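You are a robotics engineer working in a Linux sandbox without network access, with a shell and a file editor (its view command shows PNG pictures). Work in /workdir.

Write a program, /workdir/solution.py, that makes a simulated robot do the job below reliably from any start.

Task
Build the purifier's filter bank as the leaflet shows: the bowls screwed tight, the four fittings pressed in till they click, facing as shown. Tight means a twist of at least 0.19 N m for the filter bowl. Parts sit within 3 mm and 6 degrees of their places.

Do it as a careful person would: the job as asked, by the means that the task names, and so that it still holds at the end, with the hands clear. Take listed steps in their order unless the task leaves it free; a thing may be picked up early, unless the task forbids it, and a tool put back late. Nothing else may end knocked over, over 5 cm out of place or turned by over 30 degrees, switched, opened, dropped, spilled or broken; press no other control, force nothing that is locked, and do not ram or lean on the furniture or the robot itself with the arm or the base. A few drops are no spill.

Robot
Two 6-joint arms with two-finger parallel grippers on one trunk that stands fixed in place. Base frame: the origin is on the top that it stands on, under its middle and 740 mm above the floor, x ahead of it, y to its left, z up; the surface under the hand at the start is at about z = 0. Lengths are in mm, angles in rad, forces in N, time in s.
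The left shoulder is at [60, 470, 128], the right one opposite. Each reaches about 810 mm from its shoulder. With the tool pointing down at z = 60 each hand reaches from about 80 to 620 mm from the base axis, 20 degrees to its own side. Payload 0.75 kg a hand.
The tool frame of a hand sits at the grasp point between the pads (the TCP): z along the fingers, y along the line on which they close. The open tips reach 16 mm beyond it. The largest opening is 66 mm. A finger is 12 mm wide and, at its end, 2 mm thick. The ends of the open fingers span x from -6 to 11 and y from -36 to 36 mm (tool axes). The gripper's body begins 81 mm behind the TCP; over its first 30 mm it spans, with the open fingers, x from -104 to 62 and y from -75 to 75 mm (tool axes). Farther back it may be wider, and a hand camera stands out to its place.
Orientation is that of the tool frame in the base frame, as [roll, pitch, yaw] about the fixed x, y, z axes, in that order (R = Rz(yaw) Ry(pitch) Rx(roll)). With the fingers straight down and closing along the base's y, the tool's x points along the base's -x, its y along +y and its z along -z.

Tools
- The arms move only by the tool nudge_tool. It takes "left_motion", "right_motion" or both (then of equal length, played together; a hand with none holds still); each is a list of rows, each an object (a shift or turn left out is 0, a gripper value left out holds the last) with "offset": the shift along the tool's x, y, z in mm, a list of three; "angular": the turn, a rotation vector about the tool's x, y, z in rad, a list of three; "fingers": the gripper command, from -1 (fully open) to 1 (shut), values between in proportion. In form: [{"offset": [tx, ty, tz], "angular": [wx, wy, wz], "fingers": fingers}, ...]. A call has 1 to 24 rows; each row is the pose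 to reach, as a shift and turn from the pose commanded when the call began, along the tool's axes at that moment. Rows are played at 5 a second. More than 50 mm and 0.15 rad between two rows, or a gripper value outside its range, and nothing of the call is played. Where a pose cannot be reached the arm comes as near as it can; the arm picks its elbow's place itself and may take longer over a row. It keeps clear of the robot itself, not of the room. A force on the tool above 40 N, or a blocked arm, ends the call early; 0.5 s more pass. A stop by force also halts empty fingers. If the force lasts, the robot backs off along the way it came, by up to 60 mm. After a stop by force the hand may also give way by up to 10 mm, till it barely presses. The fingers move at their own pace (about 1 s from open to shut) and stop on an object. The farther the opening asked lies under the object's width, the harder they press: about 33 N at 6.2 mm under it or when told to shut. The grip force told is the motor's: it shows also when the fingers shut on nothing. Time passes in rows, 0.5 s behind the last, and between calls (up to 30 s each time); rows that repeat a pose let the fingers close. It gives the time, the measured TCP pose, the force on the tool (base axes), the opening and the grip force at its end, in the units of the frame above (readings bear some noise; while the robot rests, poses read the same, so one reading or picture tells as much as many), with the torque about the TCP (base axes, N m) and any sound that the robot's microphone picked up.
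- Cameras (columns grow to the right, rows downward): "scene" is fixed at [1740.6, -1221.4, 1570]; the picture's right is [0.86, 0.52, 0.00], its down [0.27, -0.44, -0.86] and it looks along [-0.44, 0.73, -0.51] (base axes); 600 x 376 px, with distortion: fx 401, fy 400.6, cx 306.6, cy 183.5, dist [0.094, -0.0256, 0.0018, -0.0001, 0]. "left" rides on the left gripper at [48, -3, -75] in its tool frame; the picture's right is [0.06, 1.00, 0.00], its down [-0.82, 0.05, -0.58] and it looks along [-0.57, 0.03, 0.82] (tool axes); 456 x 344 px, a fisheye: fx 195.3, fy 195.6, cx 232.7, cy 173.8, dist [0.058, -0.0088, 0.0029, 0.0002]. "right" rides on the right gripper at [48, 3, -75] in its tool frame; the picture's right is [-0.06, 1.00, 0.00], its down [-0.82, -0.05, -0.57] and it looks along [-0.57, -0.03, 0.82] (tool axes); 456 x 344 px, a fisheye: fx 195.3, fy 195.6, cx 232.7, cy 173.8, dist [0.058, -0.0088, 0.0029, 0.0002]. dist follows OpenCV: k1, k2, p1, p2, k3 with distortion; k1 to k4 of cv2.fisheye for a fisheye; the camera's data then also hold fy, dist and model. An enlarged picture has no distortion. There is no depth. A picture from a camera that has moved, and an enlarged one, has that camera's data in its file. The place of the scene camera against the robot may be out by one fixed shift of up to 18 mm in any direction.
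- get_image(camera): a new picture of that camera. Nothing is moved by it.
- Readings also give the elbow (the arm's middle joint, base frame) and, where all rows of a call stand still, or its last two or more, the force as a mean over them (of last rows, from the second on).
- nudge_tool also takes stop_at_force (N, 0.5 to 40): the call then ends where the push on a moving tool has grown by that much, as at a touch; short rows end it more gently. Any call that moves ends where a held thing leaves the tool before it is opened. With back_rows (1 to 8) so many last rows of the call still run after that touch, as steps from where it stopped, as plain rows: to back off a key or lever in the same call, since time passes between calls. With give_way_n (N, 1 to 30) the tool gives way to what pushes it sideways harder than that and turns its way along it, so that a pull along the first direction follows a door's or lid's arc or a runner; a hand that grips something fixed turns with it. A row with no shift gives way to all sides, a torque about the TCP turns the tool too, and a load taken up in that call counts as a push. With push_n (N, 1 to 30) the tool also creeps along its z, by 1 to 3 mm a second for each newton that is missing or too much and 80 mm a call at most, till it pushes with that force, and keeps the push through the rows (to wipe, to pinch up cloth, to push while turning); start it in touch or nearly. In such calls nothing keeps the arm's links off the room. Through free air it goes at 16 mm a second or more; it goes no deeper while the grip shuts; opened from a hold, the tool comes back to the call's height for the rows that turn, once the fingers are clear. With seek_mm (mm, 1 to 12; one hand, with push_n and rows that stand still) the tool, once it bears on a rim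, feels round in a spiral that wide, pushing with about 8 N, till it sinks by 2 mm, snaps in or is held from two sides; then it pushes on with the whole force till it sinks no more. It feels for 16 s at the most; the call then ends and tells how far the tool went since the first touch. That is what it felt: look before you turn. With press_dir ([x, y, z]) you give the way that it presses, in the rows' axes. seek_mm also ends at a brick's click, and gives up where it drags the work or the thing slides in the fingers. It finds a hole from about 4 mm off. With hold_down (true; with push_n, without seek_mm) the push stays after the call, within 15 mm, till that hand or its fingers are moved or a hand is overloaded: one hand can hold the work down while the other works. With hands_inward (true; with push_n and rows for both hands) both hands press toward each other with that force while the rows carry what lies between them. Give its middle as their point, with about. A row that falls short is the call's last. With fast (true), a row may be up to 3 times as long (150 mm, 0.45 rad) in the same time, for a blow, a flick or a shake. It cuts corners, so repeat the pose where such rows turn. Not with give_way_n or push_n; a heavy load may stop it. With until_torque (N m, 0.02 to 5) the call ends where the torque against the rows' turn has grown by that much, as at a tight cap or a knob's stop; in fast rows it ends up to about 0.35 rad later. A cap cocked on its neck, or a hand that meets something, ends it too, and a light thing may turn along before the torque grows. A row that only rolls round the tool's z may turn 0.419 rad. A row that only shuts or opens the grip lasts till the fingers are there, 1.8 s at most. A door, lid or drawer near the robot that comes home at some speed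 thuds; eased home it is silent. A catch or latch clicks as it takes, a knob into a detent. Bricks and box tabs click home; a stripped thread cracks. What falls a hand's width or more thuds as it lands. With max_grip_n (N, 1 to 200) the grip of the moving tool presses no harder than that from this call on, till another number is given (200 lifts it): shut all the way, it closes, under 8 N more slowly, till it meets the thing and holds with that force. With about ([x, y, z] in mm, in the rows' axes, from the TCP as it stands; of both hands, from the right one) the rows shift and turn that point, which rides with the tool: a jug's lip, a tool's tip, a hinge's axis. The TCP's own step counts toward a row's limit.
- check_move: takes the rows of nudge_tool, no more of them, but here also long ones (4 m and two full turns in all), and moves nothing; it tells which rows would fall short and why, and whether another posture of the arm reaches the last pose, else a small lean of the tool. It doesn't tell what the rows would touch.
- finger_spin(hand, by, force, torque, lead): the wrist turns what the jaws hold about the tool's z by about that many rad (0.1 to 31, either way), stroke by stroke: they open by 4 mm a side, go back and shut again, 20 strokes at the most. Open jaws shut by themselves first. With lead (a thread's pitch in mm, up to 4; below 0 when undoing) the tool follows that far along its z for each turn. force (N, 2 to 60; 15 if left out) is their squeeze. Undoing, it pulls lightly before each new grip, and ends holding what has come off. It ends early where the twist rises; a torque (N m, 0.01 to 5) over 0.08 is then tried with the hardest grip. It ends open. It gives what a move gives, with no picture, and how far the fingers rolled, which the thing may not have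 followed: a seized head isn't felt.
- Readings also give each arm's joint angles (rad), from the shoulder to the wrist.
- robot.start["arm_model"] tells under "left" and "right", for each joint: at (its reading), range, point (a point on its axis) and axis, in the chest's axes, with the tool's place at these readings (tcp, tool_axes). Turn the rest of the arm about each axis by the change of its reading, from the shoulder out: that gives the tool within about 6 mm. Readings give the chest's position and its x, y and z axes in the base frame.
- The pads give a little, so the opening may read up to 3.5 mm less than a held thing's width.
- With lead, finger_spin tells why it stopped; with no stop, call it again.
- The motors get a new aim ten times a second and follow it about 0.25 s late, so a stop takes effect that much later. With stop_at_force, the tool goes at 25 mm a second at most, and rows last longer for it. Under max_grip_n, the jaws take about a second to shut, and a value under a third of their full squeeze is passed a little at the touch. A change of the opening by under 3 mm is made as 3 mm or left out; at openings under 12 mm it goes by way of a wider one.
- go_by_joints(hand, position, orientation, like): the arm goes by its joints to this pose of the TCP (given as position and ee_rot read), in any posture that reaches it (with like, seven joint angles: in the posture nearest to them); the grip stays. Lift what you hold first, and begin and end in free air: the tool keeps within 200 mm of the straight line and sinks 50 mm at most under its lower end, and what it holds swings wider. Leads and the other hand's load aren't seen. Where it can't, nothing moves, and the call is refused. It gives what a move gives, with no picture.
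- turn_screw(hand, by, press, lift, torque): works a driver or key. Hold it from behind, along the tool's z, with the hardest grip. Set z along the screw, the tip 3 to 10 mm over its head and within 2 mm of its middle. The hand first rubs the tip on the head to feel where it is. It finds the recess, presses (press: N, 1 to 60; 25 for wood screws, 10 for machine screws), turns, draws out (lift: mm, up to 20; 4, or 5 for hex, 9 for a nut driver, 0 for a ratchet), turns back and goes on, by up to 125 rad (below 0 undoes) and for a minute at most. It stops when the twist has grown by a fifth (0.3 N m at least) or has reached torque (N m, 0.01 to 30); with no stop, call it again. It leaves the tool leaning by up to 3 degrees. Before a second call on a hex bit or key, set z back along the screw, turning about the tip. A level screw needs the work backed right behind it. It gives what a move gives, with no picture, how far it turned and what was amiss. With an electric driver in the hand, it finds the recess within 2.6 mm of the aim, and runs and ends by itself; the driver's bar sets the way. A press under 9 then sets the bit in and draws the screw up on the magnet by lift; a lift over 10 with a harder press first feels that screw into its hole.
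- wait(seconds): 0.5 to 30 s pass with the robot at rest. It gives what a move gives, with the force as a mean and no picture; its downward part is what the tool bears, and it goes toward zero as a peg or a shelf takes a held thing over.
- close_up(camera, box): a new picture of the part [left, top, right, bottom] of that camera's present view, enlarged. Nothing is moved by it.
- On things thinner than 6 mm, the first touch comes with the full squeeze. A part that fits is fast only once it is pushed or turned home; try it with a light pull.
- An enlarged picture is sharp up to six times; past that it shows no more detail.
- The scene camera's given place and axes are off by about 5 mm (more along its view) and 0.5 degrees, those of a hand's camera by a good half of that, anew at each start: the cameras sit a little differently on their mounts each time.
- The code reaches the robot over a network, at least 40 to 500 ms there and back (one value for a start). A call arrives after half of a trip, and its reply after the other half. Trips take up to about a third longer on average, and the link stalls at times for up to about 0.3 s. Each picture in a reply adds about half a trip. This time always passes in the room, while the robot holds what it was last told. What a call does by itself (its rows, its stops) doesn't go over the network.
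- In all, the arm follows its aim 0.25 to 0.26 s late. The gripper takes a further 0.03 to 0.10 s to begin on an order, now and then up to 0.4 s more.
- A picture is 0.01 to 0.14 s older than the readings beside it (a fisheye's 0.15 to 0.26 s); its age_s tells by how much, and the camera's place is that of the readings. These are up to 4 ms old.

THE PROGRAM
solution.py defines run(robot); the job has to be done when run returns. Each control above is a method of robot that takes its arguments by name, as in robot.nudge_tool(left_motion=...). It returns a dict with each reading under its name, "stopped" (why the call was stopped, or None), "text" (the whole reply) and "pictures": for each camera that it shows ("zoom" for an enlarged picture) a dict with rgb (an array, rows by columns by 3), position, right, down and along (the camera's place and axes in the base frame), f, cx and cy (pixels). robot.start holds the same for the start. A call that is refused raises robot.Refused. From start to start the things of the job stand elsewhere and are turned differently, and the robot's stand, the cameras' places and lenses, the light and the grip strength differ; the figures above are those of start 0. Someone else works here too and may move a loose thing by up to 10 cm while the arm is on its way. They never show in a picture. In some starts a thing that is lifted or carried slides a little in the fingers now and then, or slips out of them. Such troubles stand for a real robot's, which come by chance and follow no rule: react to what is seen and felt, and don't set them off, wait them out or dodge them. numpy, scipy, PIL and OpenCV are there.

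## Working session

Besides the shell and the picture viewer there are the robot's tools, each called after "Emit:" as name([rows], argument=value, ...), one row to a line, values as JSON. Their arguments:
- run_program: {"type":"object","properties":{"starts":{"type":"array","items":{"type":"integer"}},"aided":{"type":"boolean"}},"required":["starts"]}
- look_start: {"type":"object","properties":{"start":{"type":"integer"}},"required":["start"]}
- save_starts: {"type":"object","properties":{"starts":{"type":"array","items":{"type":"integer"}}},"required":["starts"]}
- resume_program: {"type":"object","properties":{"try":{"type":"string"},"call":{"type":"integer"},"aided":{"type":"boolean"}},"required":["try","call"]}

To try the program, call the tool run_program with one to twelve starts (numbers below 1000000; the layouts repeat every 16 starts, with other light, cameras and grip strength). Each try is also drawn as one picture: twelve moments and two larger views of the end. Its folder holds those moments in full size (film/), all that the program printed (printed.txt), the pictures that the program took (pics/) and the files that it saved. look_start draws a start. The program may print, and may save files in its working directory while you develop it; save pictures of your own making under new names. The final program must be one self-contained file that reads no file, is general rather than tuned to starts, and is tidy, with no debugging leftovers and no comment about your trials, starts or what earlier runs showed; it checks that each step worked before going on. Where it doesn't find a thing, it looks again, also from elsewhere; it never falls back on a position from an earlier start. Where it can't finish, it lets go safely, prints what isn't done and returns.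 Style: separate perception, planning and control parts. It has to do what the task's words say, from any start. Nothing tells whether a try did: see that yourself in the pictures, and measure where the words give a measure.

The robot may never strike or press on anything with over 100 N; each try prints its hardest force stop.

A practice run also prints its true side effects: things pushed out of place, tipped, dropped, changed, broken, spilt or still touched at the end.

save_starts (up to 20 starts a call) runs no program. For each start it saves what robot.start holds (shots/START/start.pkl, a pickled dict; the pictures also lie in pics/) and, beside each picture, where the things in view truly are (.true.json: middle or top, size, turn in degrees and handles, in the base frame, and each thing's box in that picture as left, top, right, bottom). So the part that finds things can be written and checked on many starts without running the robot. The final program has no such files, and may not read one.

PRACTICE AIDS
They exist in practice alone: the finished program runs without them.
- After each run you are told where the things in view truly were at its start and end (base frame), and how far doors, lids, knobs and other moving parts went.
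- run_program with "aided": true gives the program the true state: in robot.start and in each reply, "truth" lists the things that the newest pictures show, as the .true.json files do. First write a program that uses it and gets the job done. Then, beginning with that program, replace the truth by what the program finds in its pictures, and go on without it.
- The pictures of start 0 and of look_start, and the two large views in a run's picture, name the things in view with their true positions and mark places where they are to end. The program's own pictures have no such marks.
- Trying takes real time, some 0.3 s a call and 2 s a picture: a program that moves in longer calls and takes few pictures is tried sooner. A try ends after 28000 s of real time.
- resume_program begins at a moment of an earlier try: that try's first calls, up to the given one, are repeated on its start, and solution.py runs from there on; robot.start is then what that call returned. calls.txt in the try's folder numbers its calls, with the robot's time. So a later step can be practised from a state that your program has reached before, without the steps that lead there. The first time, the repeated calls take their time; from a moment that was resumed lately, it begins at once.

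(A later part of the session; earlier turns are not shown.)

```bash
cd /workdir; cat src/80_skills.py
```

```text
# ======================================================================================
# Skills: handling
# ======================================================================================

NEAR = 30.0          # how far a hand stands back for its last look before a grasp
TIGHT = 0.30         # the twist in N m to which a bowl is tightened
ROLL_FRICTION = 0.10


class Descent:
    """Takes a part down the upright over a seat. Heights and offsets are those of the part's foot."""

    STEP = 15.0
    FIRM = 6.0    # how much more force than made a part slide shows that it goes no farther

    def __init__(self, scout, arm, load, seat, pose):
        self.scout, self.arm, self.load, self.seat, self.kind = scout, arm, load, seat, load.part.kind
        self.place = upright((*seat, 0), (scout.world.head.inverse() @ pose).yaw)
        self.frame = scout.world.head @ self.place

    def look(self):
        if self.arm.load:
            self.scout.check_load(self.arm)
        self.frame = self.scout.see_head(self.arm, self.seat) @ self.place

    def tool(self, z, aside=(0, 0, 0)):
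        return self.frame @ Pose(np.add(Z * z, aside)) @ self.load.hold.inverse()

    @property
    def point(self):
        return self.arm.tool.at(self.load.hold.p)

    @property
    def foot(self):
        return self.frame.local(self.point)

    def line_up(self, entry):
        """Brings the foot close over the place at which it enters."""
        self.arm.move(self.tool(entry + HOVER - 3), speed=60, rest=2)
        self.look()
        for z in (7, 4, 3, 3):
            self.arm.move(self.tool(entry + z), speed=40)
            note('  hover', z, self.foot - Z * entry)  #dev
            if z < 7 and np.linalg.norm(self.foot[:2]) < 0.7:
                return

    def thread(self, entry):
        """Lowers the part till its foot has passed a height. Where it is held up, it feels round."""
        for attempt in range(5):
            self.line_up(entry)
            self.arm.move(self.tool(entry - 7), speed=25, free=False)
            for radius in (1.2, 2.2, 3.2, None):
                note('  TRY', self.kind.name, attempt, radius, self.foot - Z * entry, 'F', self.arm.reading('wrist_force'))  #dev
                if self.foot[2] < entry - 2.8:
                    return
                if radius:
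                    ring = [*circle(np.zeros(3), Z, radius, 8), np.zeros(3)]
                    self.arm.press([self.tool(entry - 4, aside) for aside in ring], self.point, 2.0)
            self.arm.move(self.tool(entry + HOVER, self.foot * [1, 1, 0]), speed=50, free=False)
        raise Trouble(f"the {self.kind.name} does not go onto its seat")

    def lower(self, z):
        self.arm.move(self.tool(z), speed=50, free=False)
        note('  low', z, self.foot, 'F', self.arm.reading('wrist_force'))  #dev

    def push(self, goal, most):
        """Takes the foot down to a height, pressing the harder the more it lags, till it clicks or
        stands up to a firm press. Tells whether it got there."""
        arm, force, enough, aside = self.arm, 0.0, self.FIRM, np.zeros(3)
        arm.link.sounds = ""
        while self.foot[2] > goal - 8:
            start = self.foot[2]
            end = max(start - self.STEP, min(goal, start) - 2)
            with suppress(Stopped):
                arm.press([self.tool(z, aside) for z in np.linspace(start, end, 4)[1:]], self.point, force)
            foot = self.foot
            note('  push', round(force, 1), foot, 'lag', round(foot[2] - end, 1), 'aside', aside[:2], 'F', arm.reading('wrist_force'), arm.link.sounds)  #dev
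            if self.kind.clicks and arm.link.sounds:
                return True
            stuck, there = start - foot[2] < 1.2, foot[2] < goal + 2 and not self.kind.clicks
            if stuck and force > (min(enough, most) if there else most) - 1:
                return there
            enough = enough if stuck else force + self.FIRM
            more = arm.hardness(self.point) * (foot[2] - end)
            force = np.clip(force + max(more, self.FIRM if stuck else -self.FIRM), 0, most)
            aside = np.clip(aside - 0.5 * foot * [1, 1, 0], -4, 4)
        return False


class Fitter:
    """Picks parts up, puts them in place, tightens bowls and slides the head."""

    def __init__(self, scout):
        self.scout, self.world, self.planner = scout, scout.world, scout.planner

    def carry(self, move):
        """Takes a part to its target. One that is on its target's seat already is only set right there."""
        arm, source = move.arm, self.planner.stand_of(move.part)
        self.take(move, source)
        if source.seat and source.seat == move.target.seat and move.pose.p[2] < move.part.kind.entries[-1] - 2:
            stand, pose = self.planner.landing(arm, [move.target]) or (move.target, move.target.poses[0])
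            descent = Descent(self.scout, arm, arm.load, stand.seat, pose)
            descent.look()
            self.leave_on_seat(descent, stand)
        else:
            arm.move(arm.tool.shifted(Z * source.rise), speed=60, rest=2, free=False)
            self.scout.check_load(arm)
            self.deliver(arm, move.target)

    def take(self, move, stand):
        arm, part, grasp = move.arm, move.part, move.grasp
        self.world.set(part, move.pose, part.seat)

        def tool():
            return self.world.pose_of(part) @ grasp.tool

        self.scout.go(arm, backed(tool()), opened(grasp.width, stand))
        for distance in (NEAR, 3):
            if not self.scout.see_part(arm, part):
                self.scout.confirm(arm, part)
                raise Trouble(f"the {part.kind.name} was hard to see")
            arm.move(backed(tool(), distance), speed=70, rest=2)
        arm.settle(tool(), tool().p, 1.2)
        note('  at grasp', tool().twist_to(arm.tool)[:3])  #dev
        arm.grip(0)
        note('  gripped', arm.opening, arm.reading('finger_force'), tool().twist_to(arm.tool)[:3])  #dev
        if not arm.grips(grasp.width):
            arm.grip(opened(grasp.width, stand))
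            raise Trouble(f"the {part.kind.name} is not between the fingers")
        hold = arm.tool.inverse() @ self.world.pose_of(part)
        middle = hold.at(grasp.tool.p)
        squared = turn_vector(turn_between(hold.R @ grasp.tool.R[:, 1], Y))
        arm.load = Load(part, hold.turned_about(middle, squared).shifted(-middle * Y), grasp.width)
        self.world.lose(part, arm.tool.p)

    def deliver(self, arm, target):
        """Puts an arm's load on a target, or on a station if it is held so that it cannot get there."""
        part = arm.load.part
        landing = self.planner.landing(arm, [target]) or self.planner.landing(arm, self.planner.stations(part))
        if not landing:
            self.lay_down(arm)
            raise Trouble(f"the {part.kind.name} was held askew")
        stand, pose = landing
        self.scout.go(arm, pose.shifted(Z * stand.rise) @ arm.load.hold.inverse())
        if stand.seat:
            descent = Descent(self.scout, arm, arm.load, stand.seat, pose)
            descent.look()
            if part.kind is SEAL:
                descent.line_up(TUBE_TOP)
            for entry in part.kind.entries if part.kind is not SEAL else ():
                descent.thread(entry)
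            self.leave_on_seat(descent, stand)
        else:
            self.scout.check_load(arm)
            arm.move(*[pose.shifted(Z * z) @ arm.load.hold.inverse() for z in (20, 6)], speed=50)
            arm.move(pose.shifted(-2 * Z) @ arm.load.hold.inverse(), speed=25, free=False)
            self.let_go(arm, stand, pose)
            self.scout.confirm(arm, part)

    def leave_on_seat(self, descent, stand):
        """Takes a part down as far as it goes in the hand, lets go, and checks where it is."""
        arm, kind, part, home = descent.arm, descent.kind, descent.load.part, False
        if kind is SEAL:
            descent.push(PERCH, 12.0)
        elif kind is BOWL or kind.clicks and not stand.final:
            descent.lower(LOOSE - 1)
        else:
            home = descent.push(kind.home, kind.push) and stand.final
        self.let_go(arm, stand, self.world.head @ descent.place.shifted(Z * (kind.home if home else descent.foot[2])))
        self.scout.confirm(arm, part)
        if home:
            part.accept(2.5)

    def push_down(self, move):
        """Takes a seal down its tube, by its rim or with the fingertips on it."""
        arm, part, kind, width = move.arm, move.part, move.part.kind, move.grasp.width
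        descent, z = Descent(self.scout, arm, Load(part, move.grasp.tool.inverse(), width), part.seat, move.pose), part.pose.p[2]
        by_rim = move.grasp in SEAL_SLIDES
        self.scout.go(arm, descent.tool(TUBE_TOP + HOVER + 4), width + 8 * by_rim)
        descent.look()
        descent.line_up(z + 3 * by_rim)
        if by_rim:
            arm.move(descent.tool(z), speed=30)
            arm.settle(descent.tool(z), descent.frame.at(Z * z), 0.9)
            arm.grip(0)
            note('  gripped', arm.opening, descent.foot - Z * z)  #dev
        descent.push(kind.home + 2 * by_rim, kind.push)
        part.pose = descent.place.shifted(Z * max(descent.foot[2], kind.home))
        arm.relax()
        arm.grip(width + 3)
        arm.move(*clear_of(kind, arm.tool), speed=80, rest=2, free=False)
        self.scout.confirm(arm, part)
        part.accept(1.3)

    def let_go(self, arm, stand, pose):
        load = arm.load
        arm.relax()
        arm.grip(opened(load.width, stand))
        arm.load = None
        self.world.set(load.part, pose, stand.seat)
        arm.move(*clear_of(load.part.kind, arm.tool), speed=80, rest=2, free=False)

    def lay_down(self, arm):
        """Lowers a load just as it is held onto free table in front of the head, and lets go."""
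        load = arm.load
        pose = arm.tool @ load.hold
        skin = pose.at(load.part.kind.shape.skin)
        step = self.world.head.at((125, arm.sign * 70, 0)) - [*skin.mean(0)[:2], skin[:, 2].min()]
        tool = within_reach(arm, arm.tool.shifted(step))
        points, _ = hand_points(round(arm.opening))
        tool = tool.shifted(Z * max(0.0, 2 - tool.at(points)[:, 2].min()))
        self.scout.go(arm, tool.shifted(Z * 45))
        arm.move(tool, speed=40, free=False)
        self.let_go(arm, Stand([]), tool @ load.hold)
        self.world.lose(load.part, tool.p)

    # -- screwing ------------------------------------------------------------------------

    def tighten(self, part):
        """Screws a bowl down, stroke by stroke, till it takes the twist that it needs."""
        stroke = self.planner.stroke(part)
        if not stroke:
            raise Trouble("neither hand can turn the filter bowl")
        arm, grasp, first, last = stroke
        head, z = self.world.head, float(np.clip(part.pose.p[2], BOWL.home, 33))
        note('stroke', arm.side, round(np.arccos(-grasp.tool.axis[2]) / DEG), round((first - last) / DEG))  #dev

        def tools(start, end, step, sink=0.0):
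            yaws = np.linspace(start, end, int(abs(end - start) / step) + 2)
            return [head @ upright((*part.seat, z - sink), yaw) @ grasp.tool for yaw in yaws]

        self.scout.go(arm, backed(tools(first, first, 1)[0]), FULL_OPENING)
        turned, yaw = 0.0, first
        while turned < 1500 * DEG:
            head = self.scout.see_head(arm, part.seat)
            way_back = tools(yaw, first, 0.1)
            arm.move(way_back[0], speed=70)
            arm.follow([arm.model.readings(tool) for tool in way_back], rest=2)
            head = self.scout.see_head(arm, part.seat)
            start = tools(first, first, 1)[0]
            arm.settle(start, start.p, 1.0)
            arm.grip(0)
            if not arm.grips(grasp.width):
                raise Trouble("the filter bowl is not between the fingers")
            yaw, twist, log = first, 0.0, []
            while yaw > last + 0.01 and twist < TIGHT:
                onward = max(last, yaw - (20 if twist < 0.1 else 5) * DEG)
                arm.follow([arm.model.readings(tool) for tool in tools(yaw, onward, 0.09, 3.0)[1:]], rest=0, free=False)
                turned, yaw = turned + yaw - onward, onward
                twist = arm.twist - ROLL_FRICTION
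                log.append(round(twist, 2))  #dev
            note('  turned', round(turned / DEG), 'z', round(z, 1), log, arm.opening)  #dev
            arm.relax()
            arm.grip(FULL_OPENING)
            z = max(BOWL.home, z - 3.0 * (first - yaw) / (2 * np.pi))
            part.pose = upright((*part.seat, z))
            if twist >= TIGHT:
                break
        arm.move(backed(arm.tool), speed=80, rest=2, free=False)
        self.scout.confirm(arm, part)
        if twist >= TIGHT:
            part.accept(2.5)

    # -- shifting the head ---------------------------------------------------------------

    def slide_head(self, goal):
        """Slides the head to a pose, with the fingers of both hands astride its back wall."""
        forks = dict(zip(self.scout.arms, self.planner.forks(goal) or ()))
        if not forks:
            raise Trouble("the hands have no room to slide the filter head")
        for arm, fork in forks.items():
            self.scout.transfer(arm, backed(self.world.head @ fork.tool), FORK)
        for arm, fork in forks.items():
            tool = self.scout.see_head(arm, (0, arm.sign * 80)) @ fork.tool
            arm.move(backed(tool, 22), speed=70)
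            arm.settle(backed(tool, 22), tool.p, 1.5)
            arm.move(tool, speed=50)
        ends = {arm: goal @ fork.tool for arm, fork in forks.items()}
        slack = {arm: goal.R[:, 0] * np.clip((end.p - arm.tool.p) @ goal.R[:, 0], -6, 6) for arm, end in ends.items()}
        move_together({arm: end.shifted(slack[arm]) for arm, end in ends.items()}, 40)
        self.world.head = goal
        move_together(ends, 40)
        move_together({arm: backed(end) for arm, end in ends.items()}, 70)
        self.scout.see_head(self.scout.arms[0], (0, 80))

    # -- getting out of trouble ----------------------------------------------------------

    def back_out(self, arm):
        """Takes a hand clear of what it is at, noting a load that has slipped out."""
        load = arm.load
        if load and not arm.grips(load.width):
            self.world.lose(load.part, arm.tool.p)
            arm.load = load = None
        if load:
            foot = self.world.head.local(arm.tool.at(load.hold.p))
            clear = max(load.part.kind.entries) + HOVER if np.all(np.abs(foot[:2]) < (70, 150)) else 40
            if foot[2] < clear:
                arm.move(arm.tool.shifted(Z * (clear - foot[2])), speed=50, free=False)
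        elif self.planner.room().hand_clearance(arm.tool, arm.opening) < 10 or arm.tool.p[2] < 60:
            if arm.reading("finger_force") > 5:
                arm.grip(arm.opening + 12)
            arm.move(backed(arm.tool), speed=60, free=False)
```

```bash
cd /workdir; cat src/50_control.py src/90_job.py
```

```text
# ======================================================================================
# Control
# ======================================================================================


class Trouble(Exception):
    """A step did not work out."""


class Stopped(Trouble):
    """A move was cut short."""


class HeadLost(Trouble):
    """The head has to be searched for."""


class Hopeless(Exception):
    """The job cannot go on."""


class Link:
    """The calls to the robot, its latest readings and the sounds that it has heard."""

    ROWS_A_CALL = 24

    def __init__(self, robot):
        self.robot, self.readings, self.sounds = robot, robot.start, ""

    def call(self, name, **arguments):
        try:
            reply = getattr(self.robot, name)(**arguments)
        except self.robot.Refused as refusal:
            raise Trouble(f"the robot refused {name}: {refusal}") from None
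        if "left_position" in reply:
            self.readings = reply
        self.sounds += str(reply.get("heard", ""))
        return reply

    def nudge(self, motions, opening=None, **options):
        """Sends, for one arm or for both, a list of commanded poses as rows."""
        fingers = {} if opening is None else {"fingers": float(np.clip(1 - 2 * opening / FULL_OPENING, -1, 1))}
        for first in range(0, max(map(len, motions.values())), self.ROWS_A_CALL):
            batches = {arm: poses[first:first + self.ROWS_A_CALL] for arm, poses in motions.items()}
            rows = {f"{arm.side}_motion": [{"offset": step.p.tolist(), "angular": turn_vector(step.R).tolist(), **fingers}
                                           for step in (arm.commanded.inverse() @ pose for pose in batch)]
                    for arm, batch in batches.items()}
            stopped = self.call("nudge_tool", **rows, **options)["stopped"]
            for arm, batch in batches.items():
                arm.commanded = arm.kinematics.forward(arm.q - arm.sag) if stopped else batch[-1]
                arm.in_step = arm.in_step and not stopped
            if stopped:
                raise Stopped(stopped)


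class Arm:
    """Moves one hand along true poses.

    A soft joint rests off its aim by a sag that wanders slowly, and trails it by a friction
    band in the way that it moves. Both are added to the aims, and the sag is learnt anew after
    each move through free air."""

    SAG = np.array([0.0, 0.022, 0.007, 0.0, 0.001, 0.0])
    BAND = np.array([0.002, 0.019, 0.005, 0.0015, 0.003, 0.002])
    STIFFNESS = np.array([200.0, 185.0, 315.0, 95.0, 150.0, 20.0])
    ROW_MM, ROW_RAD, ROW_TIME = 48.0, 0.145, 0.2
    FAST = 190.0
    WIDE_BOX = (112, 4, 352, 204)

    def __init__(self, link, side):
        self.link, self.side, self.sign = link, side, 1 if side == "left" else -1
        start = link.robot.start
        self.kinematics = Kinematics(np.add(start["chest position"], start["arm_model"][side]["point"][1]))
        self.model = ArmModel(self.kinematics, self.read_pose().inverse() @ camera_pose(start["pictures"][side]))
        self.sag = self.SAG.copy()
        self.commanded, self.in_step = self.read_pose(), False
        self.load = None

    # -- readings ------------------------------------------------------------------------

    def reading(self, name):
        return self.link.readings[f"{self.side}_{name}"]

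    def read_pose(self):
        return Pose(self.reading("position"), Rotation.from_euler("xyz", self.reading("ee_rot")).as_matrix())

    @property
    def q(self):
        return self.kinematics.inverse(self.read_pose())

    @property
    def tool(self):
        return self.model.tool(self.q)

    @property
    def opening(self):
        return self.reading("grip_width")

    @property
    def twist(self):
        """The torque in N m that resists a clockwise turn about the upright, from the wrist's roll."""
        axis = self.read_pose().axis
        return float(np.dot(self.reading("ft_torque"), axis) / axis[2])

    def grips(self, width):
        return width - 4.5 < self.opening < width + 2

    def box_round(self, points, border):
        """The part of this hand's picture that takes in some points and some pixels round them."""
        lens = self.link.robot.start["pictures"][self.side]
        size = np.array(lens["rgb"].shape[1::-1])
        pixels = np.clip(lens_pixels(lens, self.tool @ self.model.mount, points), 0, size)
        low, high = pixels.min(0) - border, pixels.max(0) + border
        grow = np.maximum(76 - (high - low), 0) / 2
        return np.r_[np.maximum(low - grow, 0), np.minimum(high + grow, size)]

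    def look(self, points=None, border=12):
        """A close view of some points from this hand's camera, or else a wide one."""
        box = self.WIDE_BOX if points is None else self.box_round(points, border)
        picture = self.link.call("close_up", camera=self.side, box=[int(round(b)) for b in box])["pictures"]["zoom"]
        q = self.model.readings_of(picture)
        view = View(picture, self.model.tool(q) @ self.model.mount)
        view.q, view.tool = q, self.model.tool(q)
        for piece in finger_pieces(self.opening, 1.5):
            view.cover(view.tool.at(piece), view.clear)
        return view

    # -- moves ---------------------------------------------------------------------------

    def travel(self, tool):
        """Goes to a pose by the joints, which also makes the commanded pose known."""
        commanded = self.kinematics.forward(self.model.readings(tool) - self.sag)
        reply = self.link.call("go_by_joints", hand=self.side, position=commanded.p.tolist(),
                               orientation=Rotation.from_matrix(commanded.R).as_euler("xyz").tolist())
        self.commanded, self.in_step = commanded, not reply["stopped"]
        if reply["stopped"]:
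            self.commanded = self.kinematics.forward(self.q - self.sag)
            raise Stopped(reply["stopped"])

    def aims(self, path):
        """The joints' aims that make them go through some readings."""
        aims, anchor, way = [], self.q, np.zeros(6)
        for q in path:
            moving = np.abs(q - anchor) > 0.0012
            way = np.where(moving, np.sign(q - anchor), way)
            anchor = np.where(moving, q, anchor)
            aims.append(q - self.sag + way * self.BAND)
        return aims

    def play(self, aims, opening=None, **options):
        """Sends joint aims, in rows that are short enough."""
        poses, last = [], self.commanded
        for aim in aims:
            pose = self.kinematics.forward(aim)
            twist = last.twist_to(pose)
            count = int(max(np.linalg.norm(twist[:3]) / self.ROW_MM, np.linalg.norm(twist[3:]) / self.ROW_RAD)) + 1
            poses += [last.twisted(twist * (i + 1) / count) for i in range(count)]
            last = pose
        self.link.nudge({self: poses}, opening, **options)

    def follow(self, path, rest=1, opening=None, free=True, **options):
        """Goes through joint readings, one a row."""
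        aims = self.aims(path)
        self.play(aims + aims[-1:] * rest, opening, **options)
        if free:
            miss = self.q - path[-1]
            self.sag = self.SAG + np.clip(self.sag + 0.6 * miss - self.SAG, -0.012, 0.012)
            self.in_step = self.in_step and np.abs(miss).max() < 0.035

    def line(self, start, end, speed):
        """The readings, one a row, along a straight line."""
        twist = start.twist_to(end)
        count = int(np.ceil(twist_length(twist) / (self.ROW_TIME * speed) - 0.01))
        return [self.model.readings(start.twisted(twist * (i + 1) / count)) for i in range(count)]

    def arc(self, start, end):
        """The readings, one a row, of a move in which all joints turn evenly."""
        a, b = self.model.readings(start), self.model.readings(end)
        tools = [self.kinematics.forward(q) for q in np.linspace(a, b, 7)]
        longest = max(twist_length(first.twist_to(second)) for first, second in zip(tools, tools[1:]))
        return list(np.linspace(a, b, int(6 * longest / (self.ROW_TIME * self.FAST)) + 2)[1:])

    def move(self, *poses, speed=150.0, **options):
        """Takes the tool along straight lines through these poses."""
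        path = [q for a, b in zip((self.tool, *poses), poses) for q in self.line(a, b, speed)]
        self.follow(path or [self.model.readings(poses[-1])], **options)

    def settle(self, tool, point, tolerance, tries=3):
        """Corrects the hand till a point that it carries lies near enough to where this pose puts it."""
        for _ in range(tries):
            if np.linalg.norm(self.tool.at(tool.local(point)) - point) < tolerance:
                return
            self.move(tool)

    def give(self, point, force):
        """How far the joints give when a point of the hand presses down with a force."""
        return self.kinematics.jacobian(self.q, point)[2] * -force / 1000 / self.STIFFNESS

    def hardness(self, point):
        """The force in N with which a point of the hand presses for each mm that it is held up."""
        return float(-1 / (self.kinematics.jacobian(self.q, point)[2] @ self.give(point, 1.0)))

    def press(self, tools, point, force):
        """Goes through poses, one a row, while a point of the hand presses down with a force."""
        aims = np.array(self.aims([self.model.readings(tool) for tool in tools])) + self.give(point, force)
        self.play([*aims, aims[-1]])

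    def relax(self):
        """Takes the strain off the arm, so that it does not spring when it lets go."""
        self.move(self.tool, free=False)

    def grip(self, opening):
        self.link.nudge({self: [self.commanded] * 2}, opening)


def move_together(ends, speed):
    """Takes both hands along straight lines to their ends in the same time."""
    starts = {arm: arm.tool for arm in ends}
    twists = {arm: starts[arm].twist_to(end) for arm, end in ends.items()}
    count = int(max(map(twist_length, twists.values())) / (Arm.ROW_TIME * speed)) + 1
    shares = [*np.linspace(0, 1, count + 1)[1:], 1.0]
    paths = {arm: [arm.model.readings(starts[arm].twisted(twists[arm] * share)) for share in shares] for arm in ends}
    next(iter(ends)).link.nudge({arm: [arm.kinematics.forward(aim) for aim in arm.aims(paths[arm])] for arm in ends})
# ======================================================================================
# The job
# ======================================================================================

# Once the bowls are on, the hand that reaches these fittings on their tray no longer reaches
# their ports. So they wait loosely in their ports till it is their turn to be pressed in.
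SET_READY = [(INLET, PORTS[0]), (GAUGE, PORTS[1])]
ATTEMPTS = 9


class Job:
    """Works through the leaflet's steps, and takes up again what goes wrong."""

    def __init__(self, robot):
        link = Link(robot)
        self.world, self.arms = World(), [Arm(link, "left"), Arm(link, "right")]
        self.scout = Scout(self.world, self.arms)
        self.fitter, self.planner = Fitter(self.scout), self.scout.planner
        self.home = self.working_place = None

    def build(self):
        self.scout.calibrate()
        self.scout.survey()
        self.home = self.world.head
        self.persist("finding the parts", self.find_parts)
        self.working_place = self.planner.working_place()
        self.work_through()

    def work_through(self):
        for final, steps in ((False, SET_READY), (True, STEPS)):
            for kind, seat in steps:
                note('=== STEP', kind.name, seat[1], final)  #dev
                self.keep_head_at(self.working_place, 22, 7 * DEG)
                self.persist(f"fitting the {kind.name}", self.advance, kind, seat, final)

    def persist(self, what, action, *arguments, attempts=ATTEMPTS):
        """Repeats an action till it tells that there is no more to do."""
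        for _ in range(attempts):
            try:
                if action(*arguments):
                    return
            except Trouble as trouble:
                print(f"While {what}: {trouble}.")
                self.recover(trouble)
        raise Hopeless(f"{what} does not work out")

    def recover(self, trouble):
        for arm in self.arms:
            with suppress(Trouble):
                self.fitter.back_out(arm)
        if isinstance(trouble, HeadLost):
            self.scout.refind_head()

    def find_parts(self):
        held = [arm.load.part for arm in self.arms if arm.load]
        for part in self.world.parts:
            if not part.pose and part not in held:
                self.scout.hunt(part)
        return True

    def keep_head_at(self, goal, shift, yaw):
        """Slides the head toward or away from the robot, and turns it, if it is too far from a pose."""
        def slide():
            head = self.world.head
            if abs(head.p[0] - goal.p[0]) < shift and abs(wrap(head.yaw - goal.yaw)) < yaw:
                return True
            note('slide from', head.p, round(head.yaw / DEG, 1), 'to', goal.p, round(goal.yaw / DEG, 1))  #dev
            self.fitter.slide_head(upright((goal.p[0], head.p[1], 0), goal.yaw))
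            return False

        with suppress(Hopeless):
            self.persist("sliding the head", slide, attempts=3)

    def advance(self, kind, seat, final):
        """Does the next thing that brings a part of some kind onto a seat."""
        there = self.world.part_on(seat, kind)
        if there and (there.done or not final and kind.faces_right(there.pose)):
            return True
        self.find_parts()
        target = self.planner.stand_on(kind, seat, final)
        holder = next((arm for arm in self.arms if arm.load), None)
        if holder:
            self.fitter.deliver(holder, target)
        elif there and kind is BOWL and there.pose.p[2] < COLLAR_TOP - 2:
            self.fitter.tighten(there)
        elif there and kind is SEAL:
            move = self.planner.pushing(there)
            if not move.arm:
                raise Hopeless("neither hand can push the seal down")
            note('PUSH', round(move.cost, 1), move.arm.side, 'hd/lean', [round(a / DEG) for t in [move.pose @ move.grasp.tool] for a in (bearing(t.axis), np.arccos(-t.axis[2]))])  #dev
            self.fitter.push_down(move)
        else:
            parts = [there] if there else [part for part in self.world.parts if part.kind is kind and not part.done]
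            move = min((self.planner.route(part, target) for part in parts), key=lambda move: move.cost)
            if not move.arm:
                raise Hopeless(f"there is no way to get the {kind.name} to its seat")
            note('MOVE', round(move.cost, 1), move.arm.side, move.pose.p.round(), '->', move.target.seat, 'hd/lean', [round(a / DEG) for t in [move.pose @ move.grasp.tool] for a in (bearing(t.axis), np.arccos(-t.axis[2]))])  #dev
            self.fitter.carry(move)
        return False

    def tidy_up(self):
        """Puts down what is still held, puts the head back where it stood, and takes the hands clear."""
        for arm in self.arms:
            if arm.load:
                with suppress(Trouble):
                    self.fitter.lay_down(arm)
        if self.home:
            self.keep_head_at(self.home, 22, 12 * DEG)
        for arm in self.arms:
            with suppress(Trouble):
                self.scout.park(arm)

    def report(self):
        missing = [f"{kind.name} ({'port' if kind.clicks else 'socket'} {(PORTS if kind.clicks else SOCKETS).index(seat) + 1})"
                   for kind, seat in STEPS if not getattr(self.world.part_on(seat, kind), "done", False)]
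        print("Not done: " + ", ".join(missing) + "." if missing else "The filter bank is built.")


def run(robot):
    job = Job(robot)
    try:
        job.build()
    except (Trouble, Hopeless) as trouble:
        print(f"Giving up: {trouble}.")
    job.tidy_up()
    job.report()
```

```bash
cd /workdir; cat src/60_planning.py
```

```text
# ======================================================================================
# Planning
# ======================================================================================

BACK_OFF = 55.0   # how far a hand stands back along its axis before and after a grasp
HOVER = 13.0      # how far a part stands over its seat while it is looked at
LIFT = 32.0       # how far a part is raised straight up from where it stood
LEAST_ROOM = 1.0
FORK = 15.0       # the opening with which the fingers straddle the head's wall
WORKING_X = 405.0


class Room:
    """The space that some bodies take up."""

    def __init__(self, bodies):
        solids = [(*body.pose.at([a, b]), radius) for body in bodies for a, b, radius in body.shape.solids]
        a, b, self.radii = (np.array(column) for column in zip(*solids, (-Z * 999, -Z * 998, 0)))
        self.starts, self.axes, self.lengths = a, unit(b - a), np.linalg.norm(b - a, axis=1)
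        faces = [np.c_[f[:, :3] @ body.pose.R.T, f[:, 3] - f[:, :3] @ body.pose.R.T @ body.pose.p]
                 for body in bodies for f in body.shape.faces] + [np.array([[0, 0, 1, 999]])]
        self.faces, self.firsts = np.vstack(faces), np.cumsum([0] + [len(f) for f in faces[:-1]])

    def distances(self, points):
        heights = points @ self.axes.T - (self.starts * self.axes).sum(1)
        squares = (points ** 2).sum(1)[:, None] - 2 * points @ self.starts.T + (self.starts ** 2).sum(1)
        radial = np.sqrt(np.maximum(squares - heights ** 2, 0)) - self.radii
        axial = np.maximum(-heights, heights - self.lengths) - 0.6
        rounds = np.maximum(radial, axial)
        rounds = np.where((radial > 0) & (axial > 0), np.hypot(radial, axial), rounds)
        blocks = np.maximum.reduceat(points @ self.faces[:, :3].T + self.faces[:, 3], self.firsts, axis=1)
        return np.minimum(rounds.min(1), blocks.min(1))

    def hand_clearance(self, tool, opening):
        points, needs = hand_points(round(opening))
        return float((self.distances(tool.at(points)) - needs).min())

    def clearance(self, arm, tool, opening, floor=TRAY_RIM, load=None):
        """The least room round an arm and its load; that round its links counts half. The fingertips
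        may go down to a floor, which is known well; all else keeps above a tray's rim round that floor."""
        points, needs = hand_points(round(opening))
        heights = tool.at(points)[:, 2] - needs - np.where(points[:, 2] > -12, floor - 3, min(floor + 8, TRAY_RIM))
        links, radii = arm.kinematics.links(tool)
        least = min(self.hand_clearance(tool, opening), heights.min(), (self.distances(links) - radii).min() / 2,
                    links[-1, 2] - 60)
        if load:
            skin = (tool @ load.hold).at(load.part.kind.shape.skin)
            least = min(least, self.distances(skin).min(), skin[:, 2].min() - TRAY_RIM)
        return float(least)


def posture_cost(arm, tool):
    """How awkward a pose is for an arm, without bound where it cannot be taken."""
    kinematics = arm.kinematics
    stretch = kinematics.stretch(tool)
    if stretch > 594:
        return np.inf
    q = arm.model.readings(tool)
    if q[4] < 0.3 or np.any(q < kinematics.LOW + 0.08) or np.any(q > kinematics.HIGH - 0.08):
        return np.inf
    return (max(stretch - 545, 0) / 25) ** 2 + (q[3] / 1.6) ** 2 + (q[5] / 2.5) ** 2 + (max(0.7 - q[4], 0) / 0.4) ** 2


def crowding_cost(clearance, least=LEAST_ROOM):
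    return np.inf if clearance < least else (max(9 - clearance, 0) / 3.3) ** 2


def backed(tool, distance=BACK_OFF):
    return tool.shifted(-distance * tool.axis)


def clear_of(kind, tool):
    """The poses by which a hand leaves a part. From a seal, the fingers first go straight up."""
    return [tool.shifted(Z * 9), backed(tool.shifted(Z * 9), BACK_OFF - 9)] if kind is SEAL else [backed(tool)]


def opened(width, stand):
    """The opening with which a part is met or left: narrow on the crowded head, else wide."""
    return min(width + (9 if stand.seat else 15), FULL_OPENING)


def cheapest(options, further_cost):
    """Of pairs of first cost and option, the pair that is least once a further cost is added."""
    best = (np.inf, None)
    for cost, option in sorted(options, key=lambda pair: pair[0]):
        if cost >= best[0]:
            break
        best = min(best, (cost + further_cost(option), option), key=lambda pair: pair[0])
    return best


@dataclass(eq=False)
class Stand:
    """Where a part stands or is to stand: poses that are as good as each other, how far it goes
    straight up from there to get clear, and its seat if that is on the head. A final stand is
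    one at which it is pressed home."""

    poses: list
    rise: float = LIFT
    seat: tuple = None
    final: bool = False


@dataclass
class Move:
    """One carry of a part: the arm, the pose to which its grasp refers, and where the part goes."""

    cost: float
    arm: Arm = None
    part: Part = None
    pose: Pose = None
    grasp: Grasp = None
    target: Stand = None


class Planner:
    """Chooses grasps, postures and paths that keep the arms clear of the world and of each other."""

    REGRASP_COST = 5.0

    def __init__(self, world, arms):
        self.world, self.arms = world, arms

    def other(self, arm):
        return self.arms[1 - self.arms.index(arm)]

    def room(self, but=None):
        return Room(self.world.bodies(but))

    def room_with_other_arm(self, arm):
        other = self.other(arm)
        elbow, wrist = other.kinematics.chain(other.kinematics.inverse(other.tool))[2][2:4]
        bodies = [Body(hand_shape(round(other.opening)), other.tool), Body(Shape(solids=[(elbow, wrist, 42)]), Pose())]
        return Room(self.world.bodies() + bodies)

    # -- stands --------------------------------------------------------------------------

    def stand_of(self, part):
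        rise = part.kind.entries[0] + HOVER - part.pose.p[2] if part.seat else LIFT
        return Stand(part.kind.alike(self.world.pose_of(part)), rise, part.seat)

    def stand_on(self, kind, seat, final=True, yaw=None):
        z = TUBE_TOP + 5 if kind is SEAL else LOOSE if kind.clicks and not final else kind.home
        pose = self.world.head @ upright((*seat, z), (kind.facing or 0.0) if yaw is None else yaw)
        return Stand(kind.alike(pose), kind.entries[0] + HOVER - z, seat, final)

    def stations(self, part):
        """The stands at which a part can be put down to be taken again in another way."""
        kind, world, yaws = part.kind, self.world, np.arange(0, 360, 30) * DEG
        taken = [other.seat for other in world.parts if other is not part]
        seats = [seat for seat in (PORTS if kind.clicks else SOCKETS if kind is TUBE else []) if seat not in taken]
        stands = [self.stand_on(kind, seat, False, yaw) for seat in seats
                  for yaw in (yaws if kind.facing is not None else [0.0])]
        points = world.clearings + list(world.head.at([(112, y, 0) for y in (-30, 0, 30, 60)]))
        poses = [Pose(point) for point in points if kind.radius > 15]
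        if part.pose and part.pose.axis[2] < 0.7:
            poses += [part.pose.turned_about(part.pose.at(kind.middle), Z * yaw) for yaw in yaws[1:]]
        if not kind.clicks:
            poses += [upright(point, yaw) @ pose for point in world.clearings for yaw in yaws for pose in kind.lying(0)]
        room = self.room(part)
        return stands + [Stand(kind.alike(pose)) for pose in poses if room.distances(pose.at(kind.shape.skin)).min() > 8]

    # -- picking and placing -------------------------------------------------------------

    def access(self, arm, kind, stand, grasp, room, least_room=LEAST_ROOM):
        """The cost of the best way for an arm to be at a stand with a grasp, and the part's pose then."""
        floor = min(stand.poses[0].at(kind.shape.skin)[:, 2].min() - 1, TRAY_RIM)

        def postures(pose):
            tool = pose @ grasp.tool
            cost = posture_cost(arm, tool) if tool.axis[2] < -0.3 else np.inf
            if cost < np.inf:
                cost = max(cost, posture_cost(arm, backed(tool)), posture_cost(arm, tool.shifted(Z * stand.rise)))
            return cost

        def crowding(pose):
            tool, least = pose @ grasp.tool, np.inf
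            steps = [(backed(tool, d), opened(grasp.width, stand)) for d in (0, 18, 36, BACK_OFF)]
            steps += [(tool.shifted(Z * z), grasp.width) for z in np.linspace(0, stand.rise, int(stand.rise / 25) + 2)]
            for step, opening in steps:
                least = min(least, room.clearance(arm, step, opening, floor))
                if least < least_room:
                    break
            return crowding_cost(least, least_room)

        return cheapest([(postures(pose), pose) for pose in stand.poses], crowding)

    def pushing(self, part):
        """The best way to push a seal down its tube."""
        world, kind = self.world, part.kind
        room = Room([Body(LEAFLET.shape, world.leaflet)]
                    + [world.body_of(other) for other in world.parts if other.pose and other.seat != part.seat])
        stand = Stand(kind.alike(world.head @ upright((*part.seat, kind.home))), TUBE_TOP + HOVER - kind.home, part.seat)
        pushes = SEAL_SLIDES if part.pose.p[2] > kind.home + 7 else SEAL_PRESSES
        ways = [(*self.access(arm, kind, stand, push, room), arm, push) for arm, push in product(self.arms, pushes)]
        cost, pose, arm, push = min(ways, key=lambda way: way[0] + way[3].cost)
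        return Move(cost, arm, part, pose, push, stand) if cost < np.inf else Move(cost)

    def route(self, part, target):
        """The first carry of the best way to get a part to a stand, straight or by a station."""
        kind, room, source = part.kind, self.room(part), self.stand_of(part)
        ways = list(product(self.arms, kind.grasps))

        @lru_cache(None)
        def access(stand, arm, grasp):
            return self.access(arm, kind, stand, grasp, room)

        def carry(start, end, bound):
            """The best arm and grasp from one stand to another, the first of which is weighed first."""
            options = [(grasp.cost + access(start, arm, grasp)[0], (arm, grasp)) for arm, grasp in ways]
            return cheapest([option for option in options if option[0] < bound], lambda way: access(end, *way)[0])

        (cost, way), end = carry(source, target, np.inf), target
        if cost > self.REGRASP_COST:
            for station in self.stations(part):
                first, first_way = carry(source, station, cost - self.REGRASP_COST)
                if first < np.inf:
                    total = self.REGRASP_COST + first + carry(target, station, cost - self.REGRASP_COST - first)[0]
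                    if total < cost:
                        cost, way, end = total, first_way, station
        if cost == np.inf:
            return Move(cost)
        arm, grasp = way
        return Move(cost, arm, part, access(source, arm, grasp)[1], grasp, end)

    def landing(self, arm, stands):
        """Of some stands, the one at which an arm best puts down its load, and the load's pose there."""
        load, room = arm.load, self.room()
        grasp = Grasp(load.hold.inverse(), load.width)
        options = [(*self.access(arm, load.part.kind, stand, grasp, room, -1.0), stand) for stand in stands]
        cost, pose, stand = min(options, key=lambda option: option[0], default=(np.inf, None, None))
        return (stand, pose) if cost < np.inf else None

    # -- shifting the head ---------------------------------------------------------------

    def forks(self, goal, world=None):
        """For each arm a grasp round the head's back wall with which it can be slid to a pose, or None."""
        world = world or self.world
        start = world.head
        heads = [start.twisted(start.twist_to(goal) * share) for share in np.linspace(0, 1, 5)]
        rooms = [Room(world.with_head_at(head).bodies()) for head in heads]
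        found = []
        for arm in self.arms:
            def crowding(grasp):
                steps = [(room, head @ grasp.tool) for room, head in zip(rooms, heads)]
                steps += [(room, backed(tool, d)) for room, tool in (steps[0], steps[-1]) for d in (25, BACK_OFF)]
                return crowding_cost(min(room.clearance(arm, tool, FORK) for room, tool in steps))

            mine = [grasp for grasp in HEAD.grasps if grasp.tool.p[1] * arm.sign > 0]
            options = [(g.cost + max(posture_cost(arm, backed(head @ g.tool, d)) for head in (start, goal)
                                     for d in (0, BACK_OFF)), g) for g in mine]
            found.append(cheapest(options, crowding)[1])
        return found if all(found) else None

    def working_place(self):
        """The nearest place to the robot, down to where both arms reach all seats well, to which the
        head can be slid without touching the leaflet, and from which it can be slid back once built."""
        head, leaflet = self.world.head, Room([Body(LEAFLET.shape, self.world.leaflet)])
        built = copy(self.world)
        built.parts = [Part(kind, upright((*seat, kind.home), kind.facing or 0.0), seat) for kind, seat in STEPS]
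        back = np.linspace((WALL_X - 2, -150, 2), (WALL_X - 2, 150, 2), 16)
        for x in np.arange(min(WORKING_X, head.p[0]), head.p[0] + 1, 5):
            goal = upright((x, head.p[1], 0))
            if leaflet.distances(goal.at(back)).min() > 12 and self.forks(goal) and self.forks(goal, built):
                return goal
        return head

    # -- screwing ------------------------------------------------------------------------

    def stroke(self, part):
        """The best arm and grasp for turning a bowl, with the yaws between which it can swing."""
        room, best = self.room(part), (np.inf, None)
        for arm, grasp in product(self.arms, grasps((0, 0, 97), 53, [0], (0, 10, 20, 30, 40), 6.0)):
            toward = bearing(self.world.pose_of(part).p - arm.kinematics.shoulder) - self.world.head.yaw

            def fits(yaw):
                tools = [self.world.head @ upright((*part.seat, z), yaw) @ grasp.tool for z in (BOWL.home, 33)]
                return (all(posture_cost(arm, t) < 2.5 for t in [*tools, backed(tools[1])])
                        and room.clearance(arm, tools[0], FULL_OPENING) > 4)

            ends = []
            for way in (1, -1):
                yaws = toward + way * np.arange(0, 126, 5) * DEG
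                ends.append(list(takewhile(fits, yaws))[-1:])
            if all(ends):
                swing = ends[0][0] - ends[1][0]
                best = min(best, (3.0 / (swing + 0.01) + 0.3 * grasp.cost, (arm, grasp, ends[0][0], ends[1][0])),
                           key=lambda pair: pair[0])
        return best[1]

    # -- paths ---------------------------------------------------------------------------

    def path(self, arm, goal, opening):
        """Joint readings, one a row, that take an arm to a pose: straight up, across by the
        joints and straight down, as low as leaves enough room."""
        room, start = self.room_with_other_arm(arm), arm.tool
        opening = max(opening, arm.opening)

        def clearance(tool):
            return room.clearance(arm, tool, opening, load=arm.load)

        ends = [(tool.p, clearance(tool)) for tool in (start, goal)]
        best = (-np.inf, None, None)
        for height, middle in product((0, 110, 150, 190, 240, 300), (False, True)):
            vias = [within_reach(arm, tool.shifted(Z * max(height - tool.p[2], 0))) for tool in (start, goal)]
            if middle:
                halfway = (vias[0].p + vias[1].p) / 2
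                vias.insert(1, within_reach(arm, vias[0].twisted(vias[0].twist_to(vias[1]) / 2).shifted(
                    Z * 30 + X * max(420 - halfway[0], 0))))
            qs = arm.line(start, vias[0], arm.FAST)
            for a, b in zip(vias, vias[1:]):
                qs += arm.arc(a, b)
            qs += arm.line(vias[-1], goal, arm.FAST)
            if any(q[4] < 0.15 or np.any(q < arm.kinematics.LOW) or np.any(q > arm.kinematics.HIGH) for q in qs):
                continue
            tools = [arm.model.tool(q) for q in in_steps(qs, 2)]
            found = np.array([clearance(tool) for tool in tools])
            wanted = [min([18] + [free + 0.25 * np.linalg.norm(tool.p - p) for p, free in ends]) for tool in tools]
            spare = (found - wanted).min()
            if spare > -1.5:
                return qs
            best = max(best, (spare, found.min(), qs), key=lambda option: option[0])
        if best[2] is None or best[1] < min(2, *(free - 1 for _, free in ends)):
            raise Trouble(f"the {arm.side} arm has no clear way")
        return best[2]


def in_steps(qs, count):
    return qs[:1] + [a + (b - a) * (i + 1) / count for a, b in zip(qs, qs[1:]) for i in range(count)]


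def parking(arm):
    return Pose((330, arm.sign * 440, 290), tool_axes(0, 0.1))


def viewpoint(arm, target, distance, heading=0.0, lean=0.2, roll=0.0):
    """A pose from which a hand points at a target, leaning further where it has to reach."""
    for lean in np.arange(lean, 1.15, 0.03):
        axes = tool_axes(bearing(target - arm.kinematics.shoulder) + arm.sign * heading, lean) @ turn(-Z * arm.sign * roll)
        tool = Pose(target - axes[:, 2] * distance, axes)
        if arm.kinematics.stretch(tool) < 580:
            break
    return within_reach(arm, tool)


def within_reach(arm, tool, stretch=594.0):
    """A pose drawn toward the shoulder till the arm reaches it."""
    while arm.kinematics.stretch(tool) > stretch:
        tool = tool.shifted(4 * unit((arm.kinematics.shoulder - tool.p + arm.kinematics.HAND * tool.axis) * [1, 1, 0.1]))
    return tool
```

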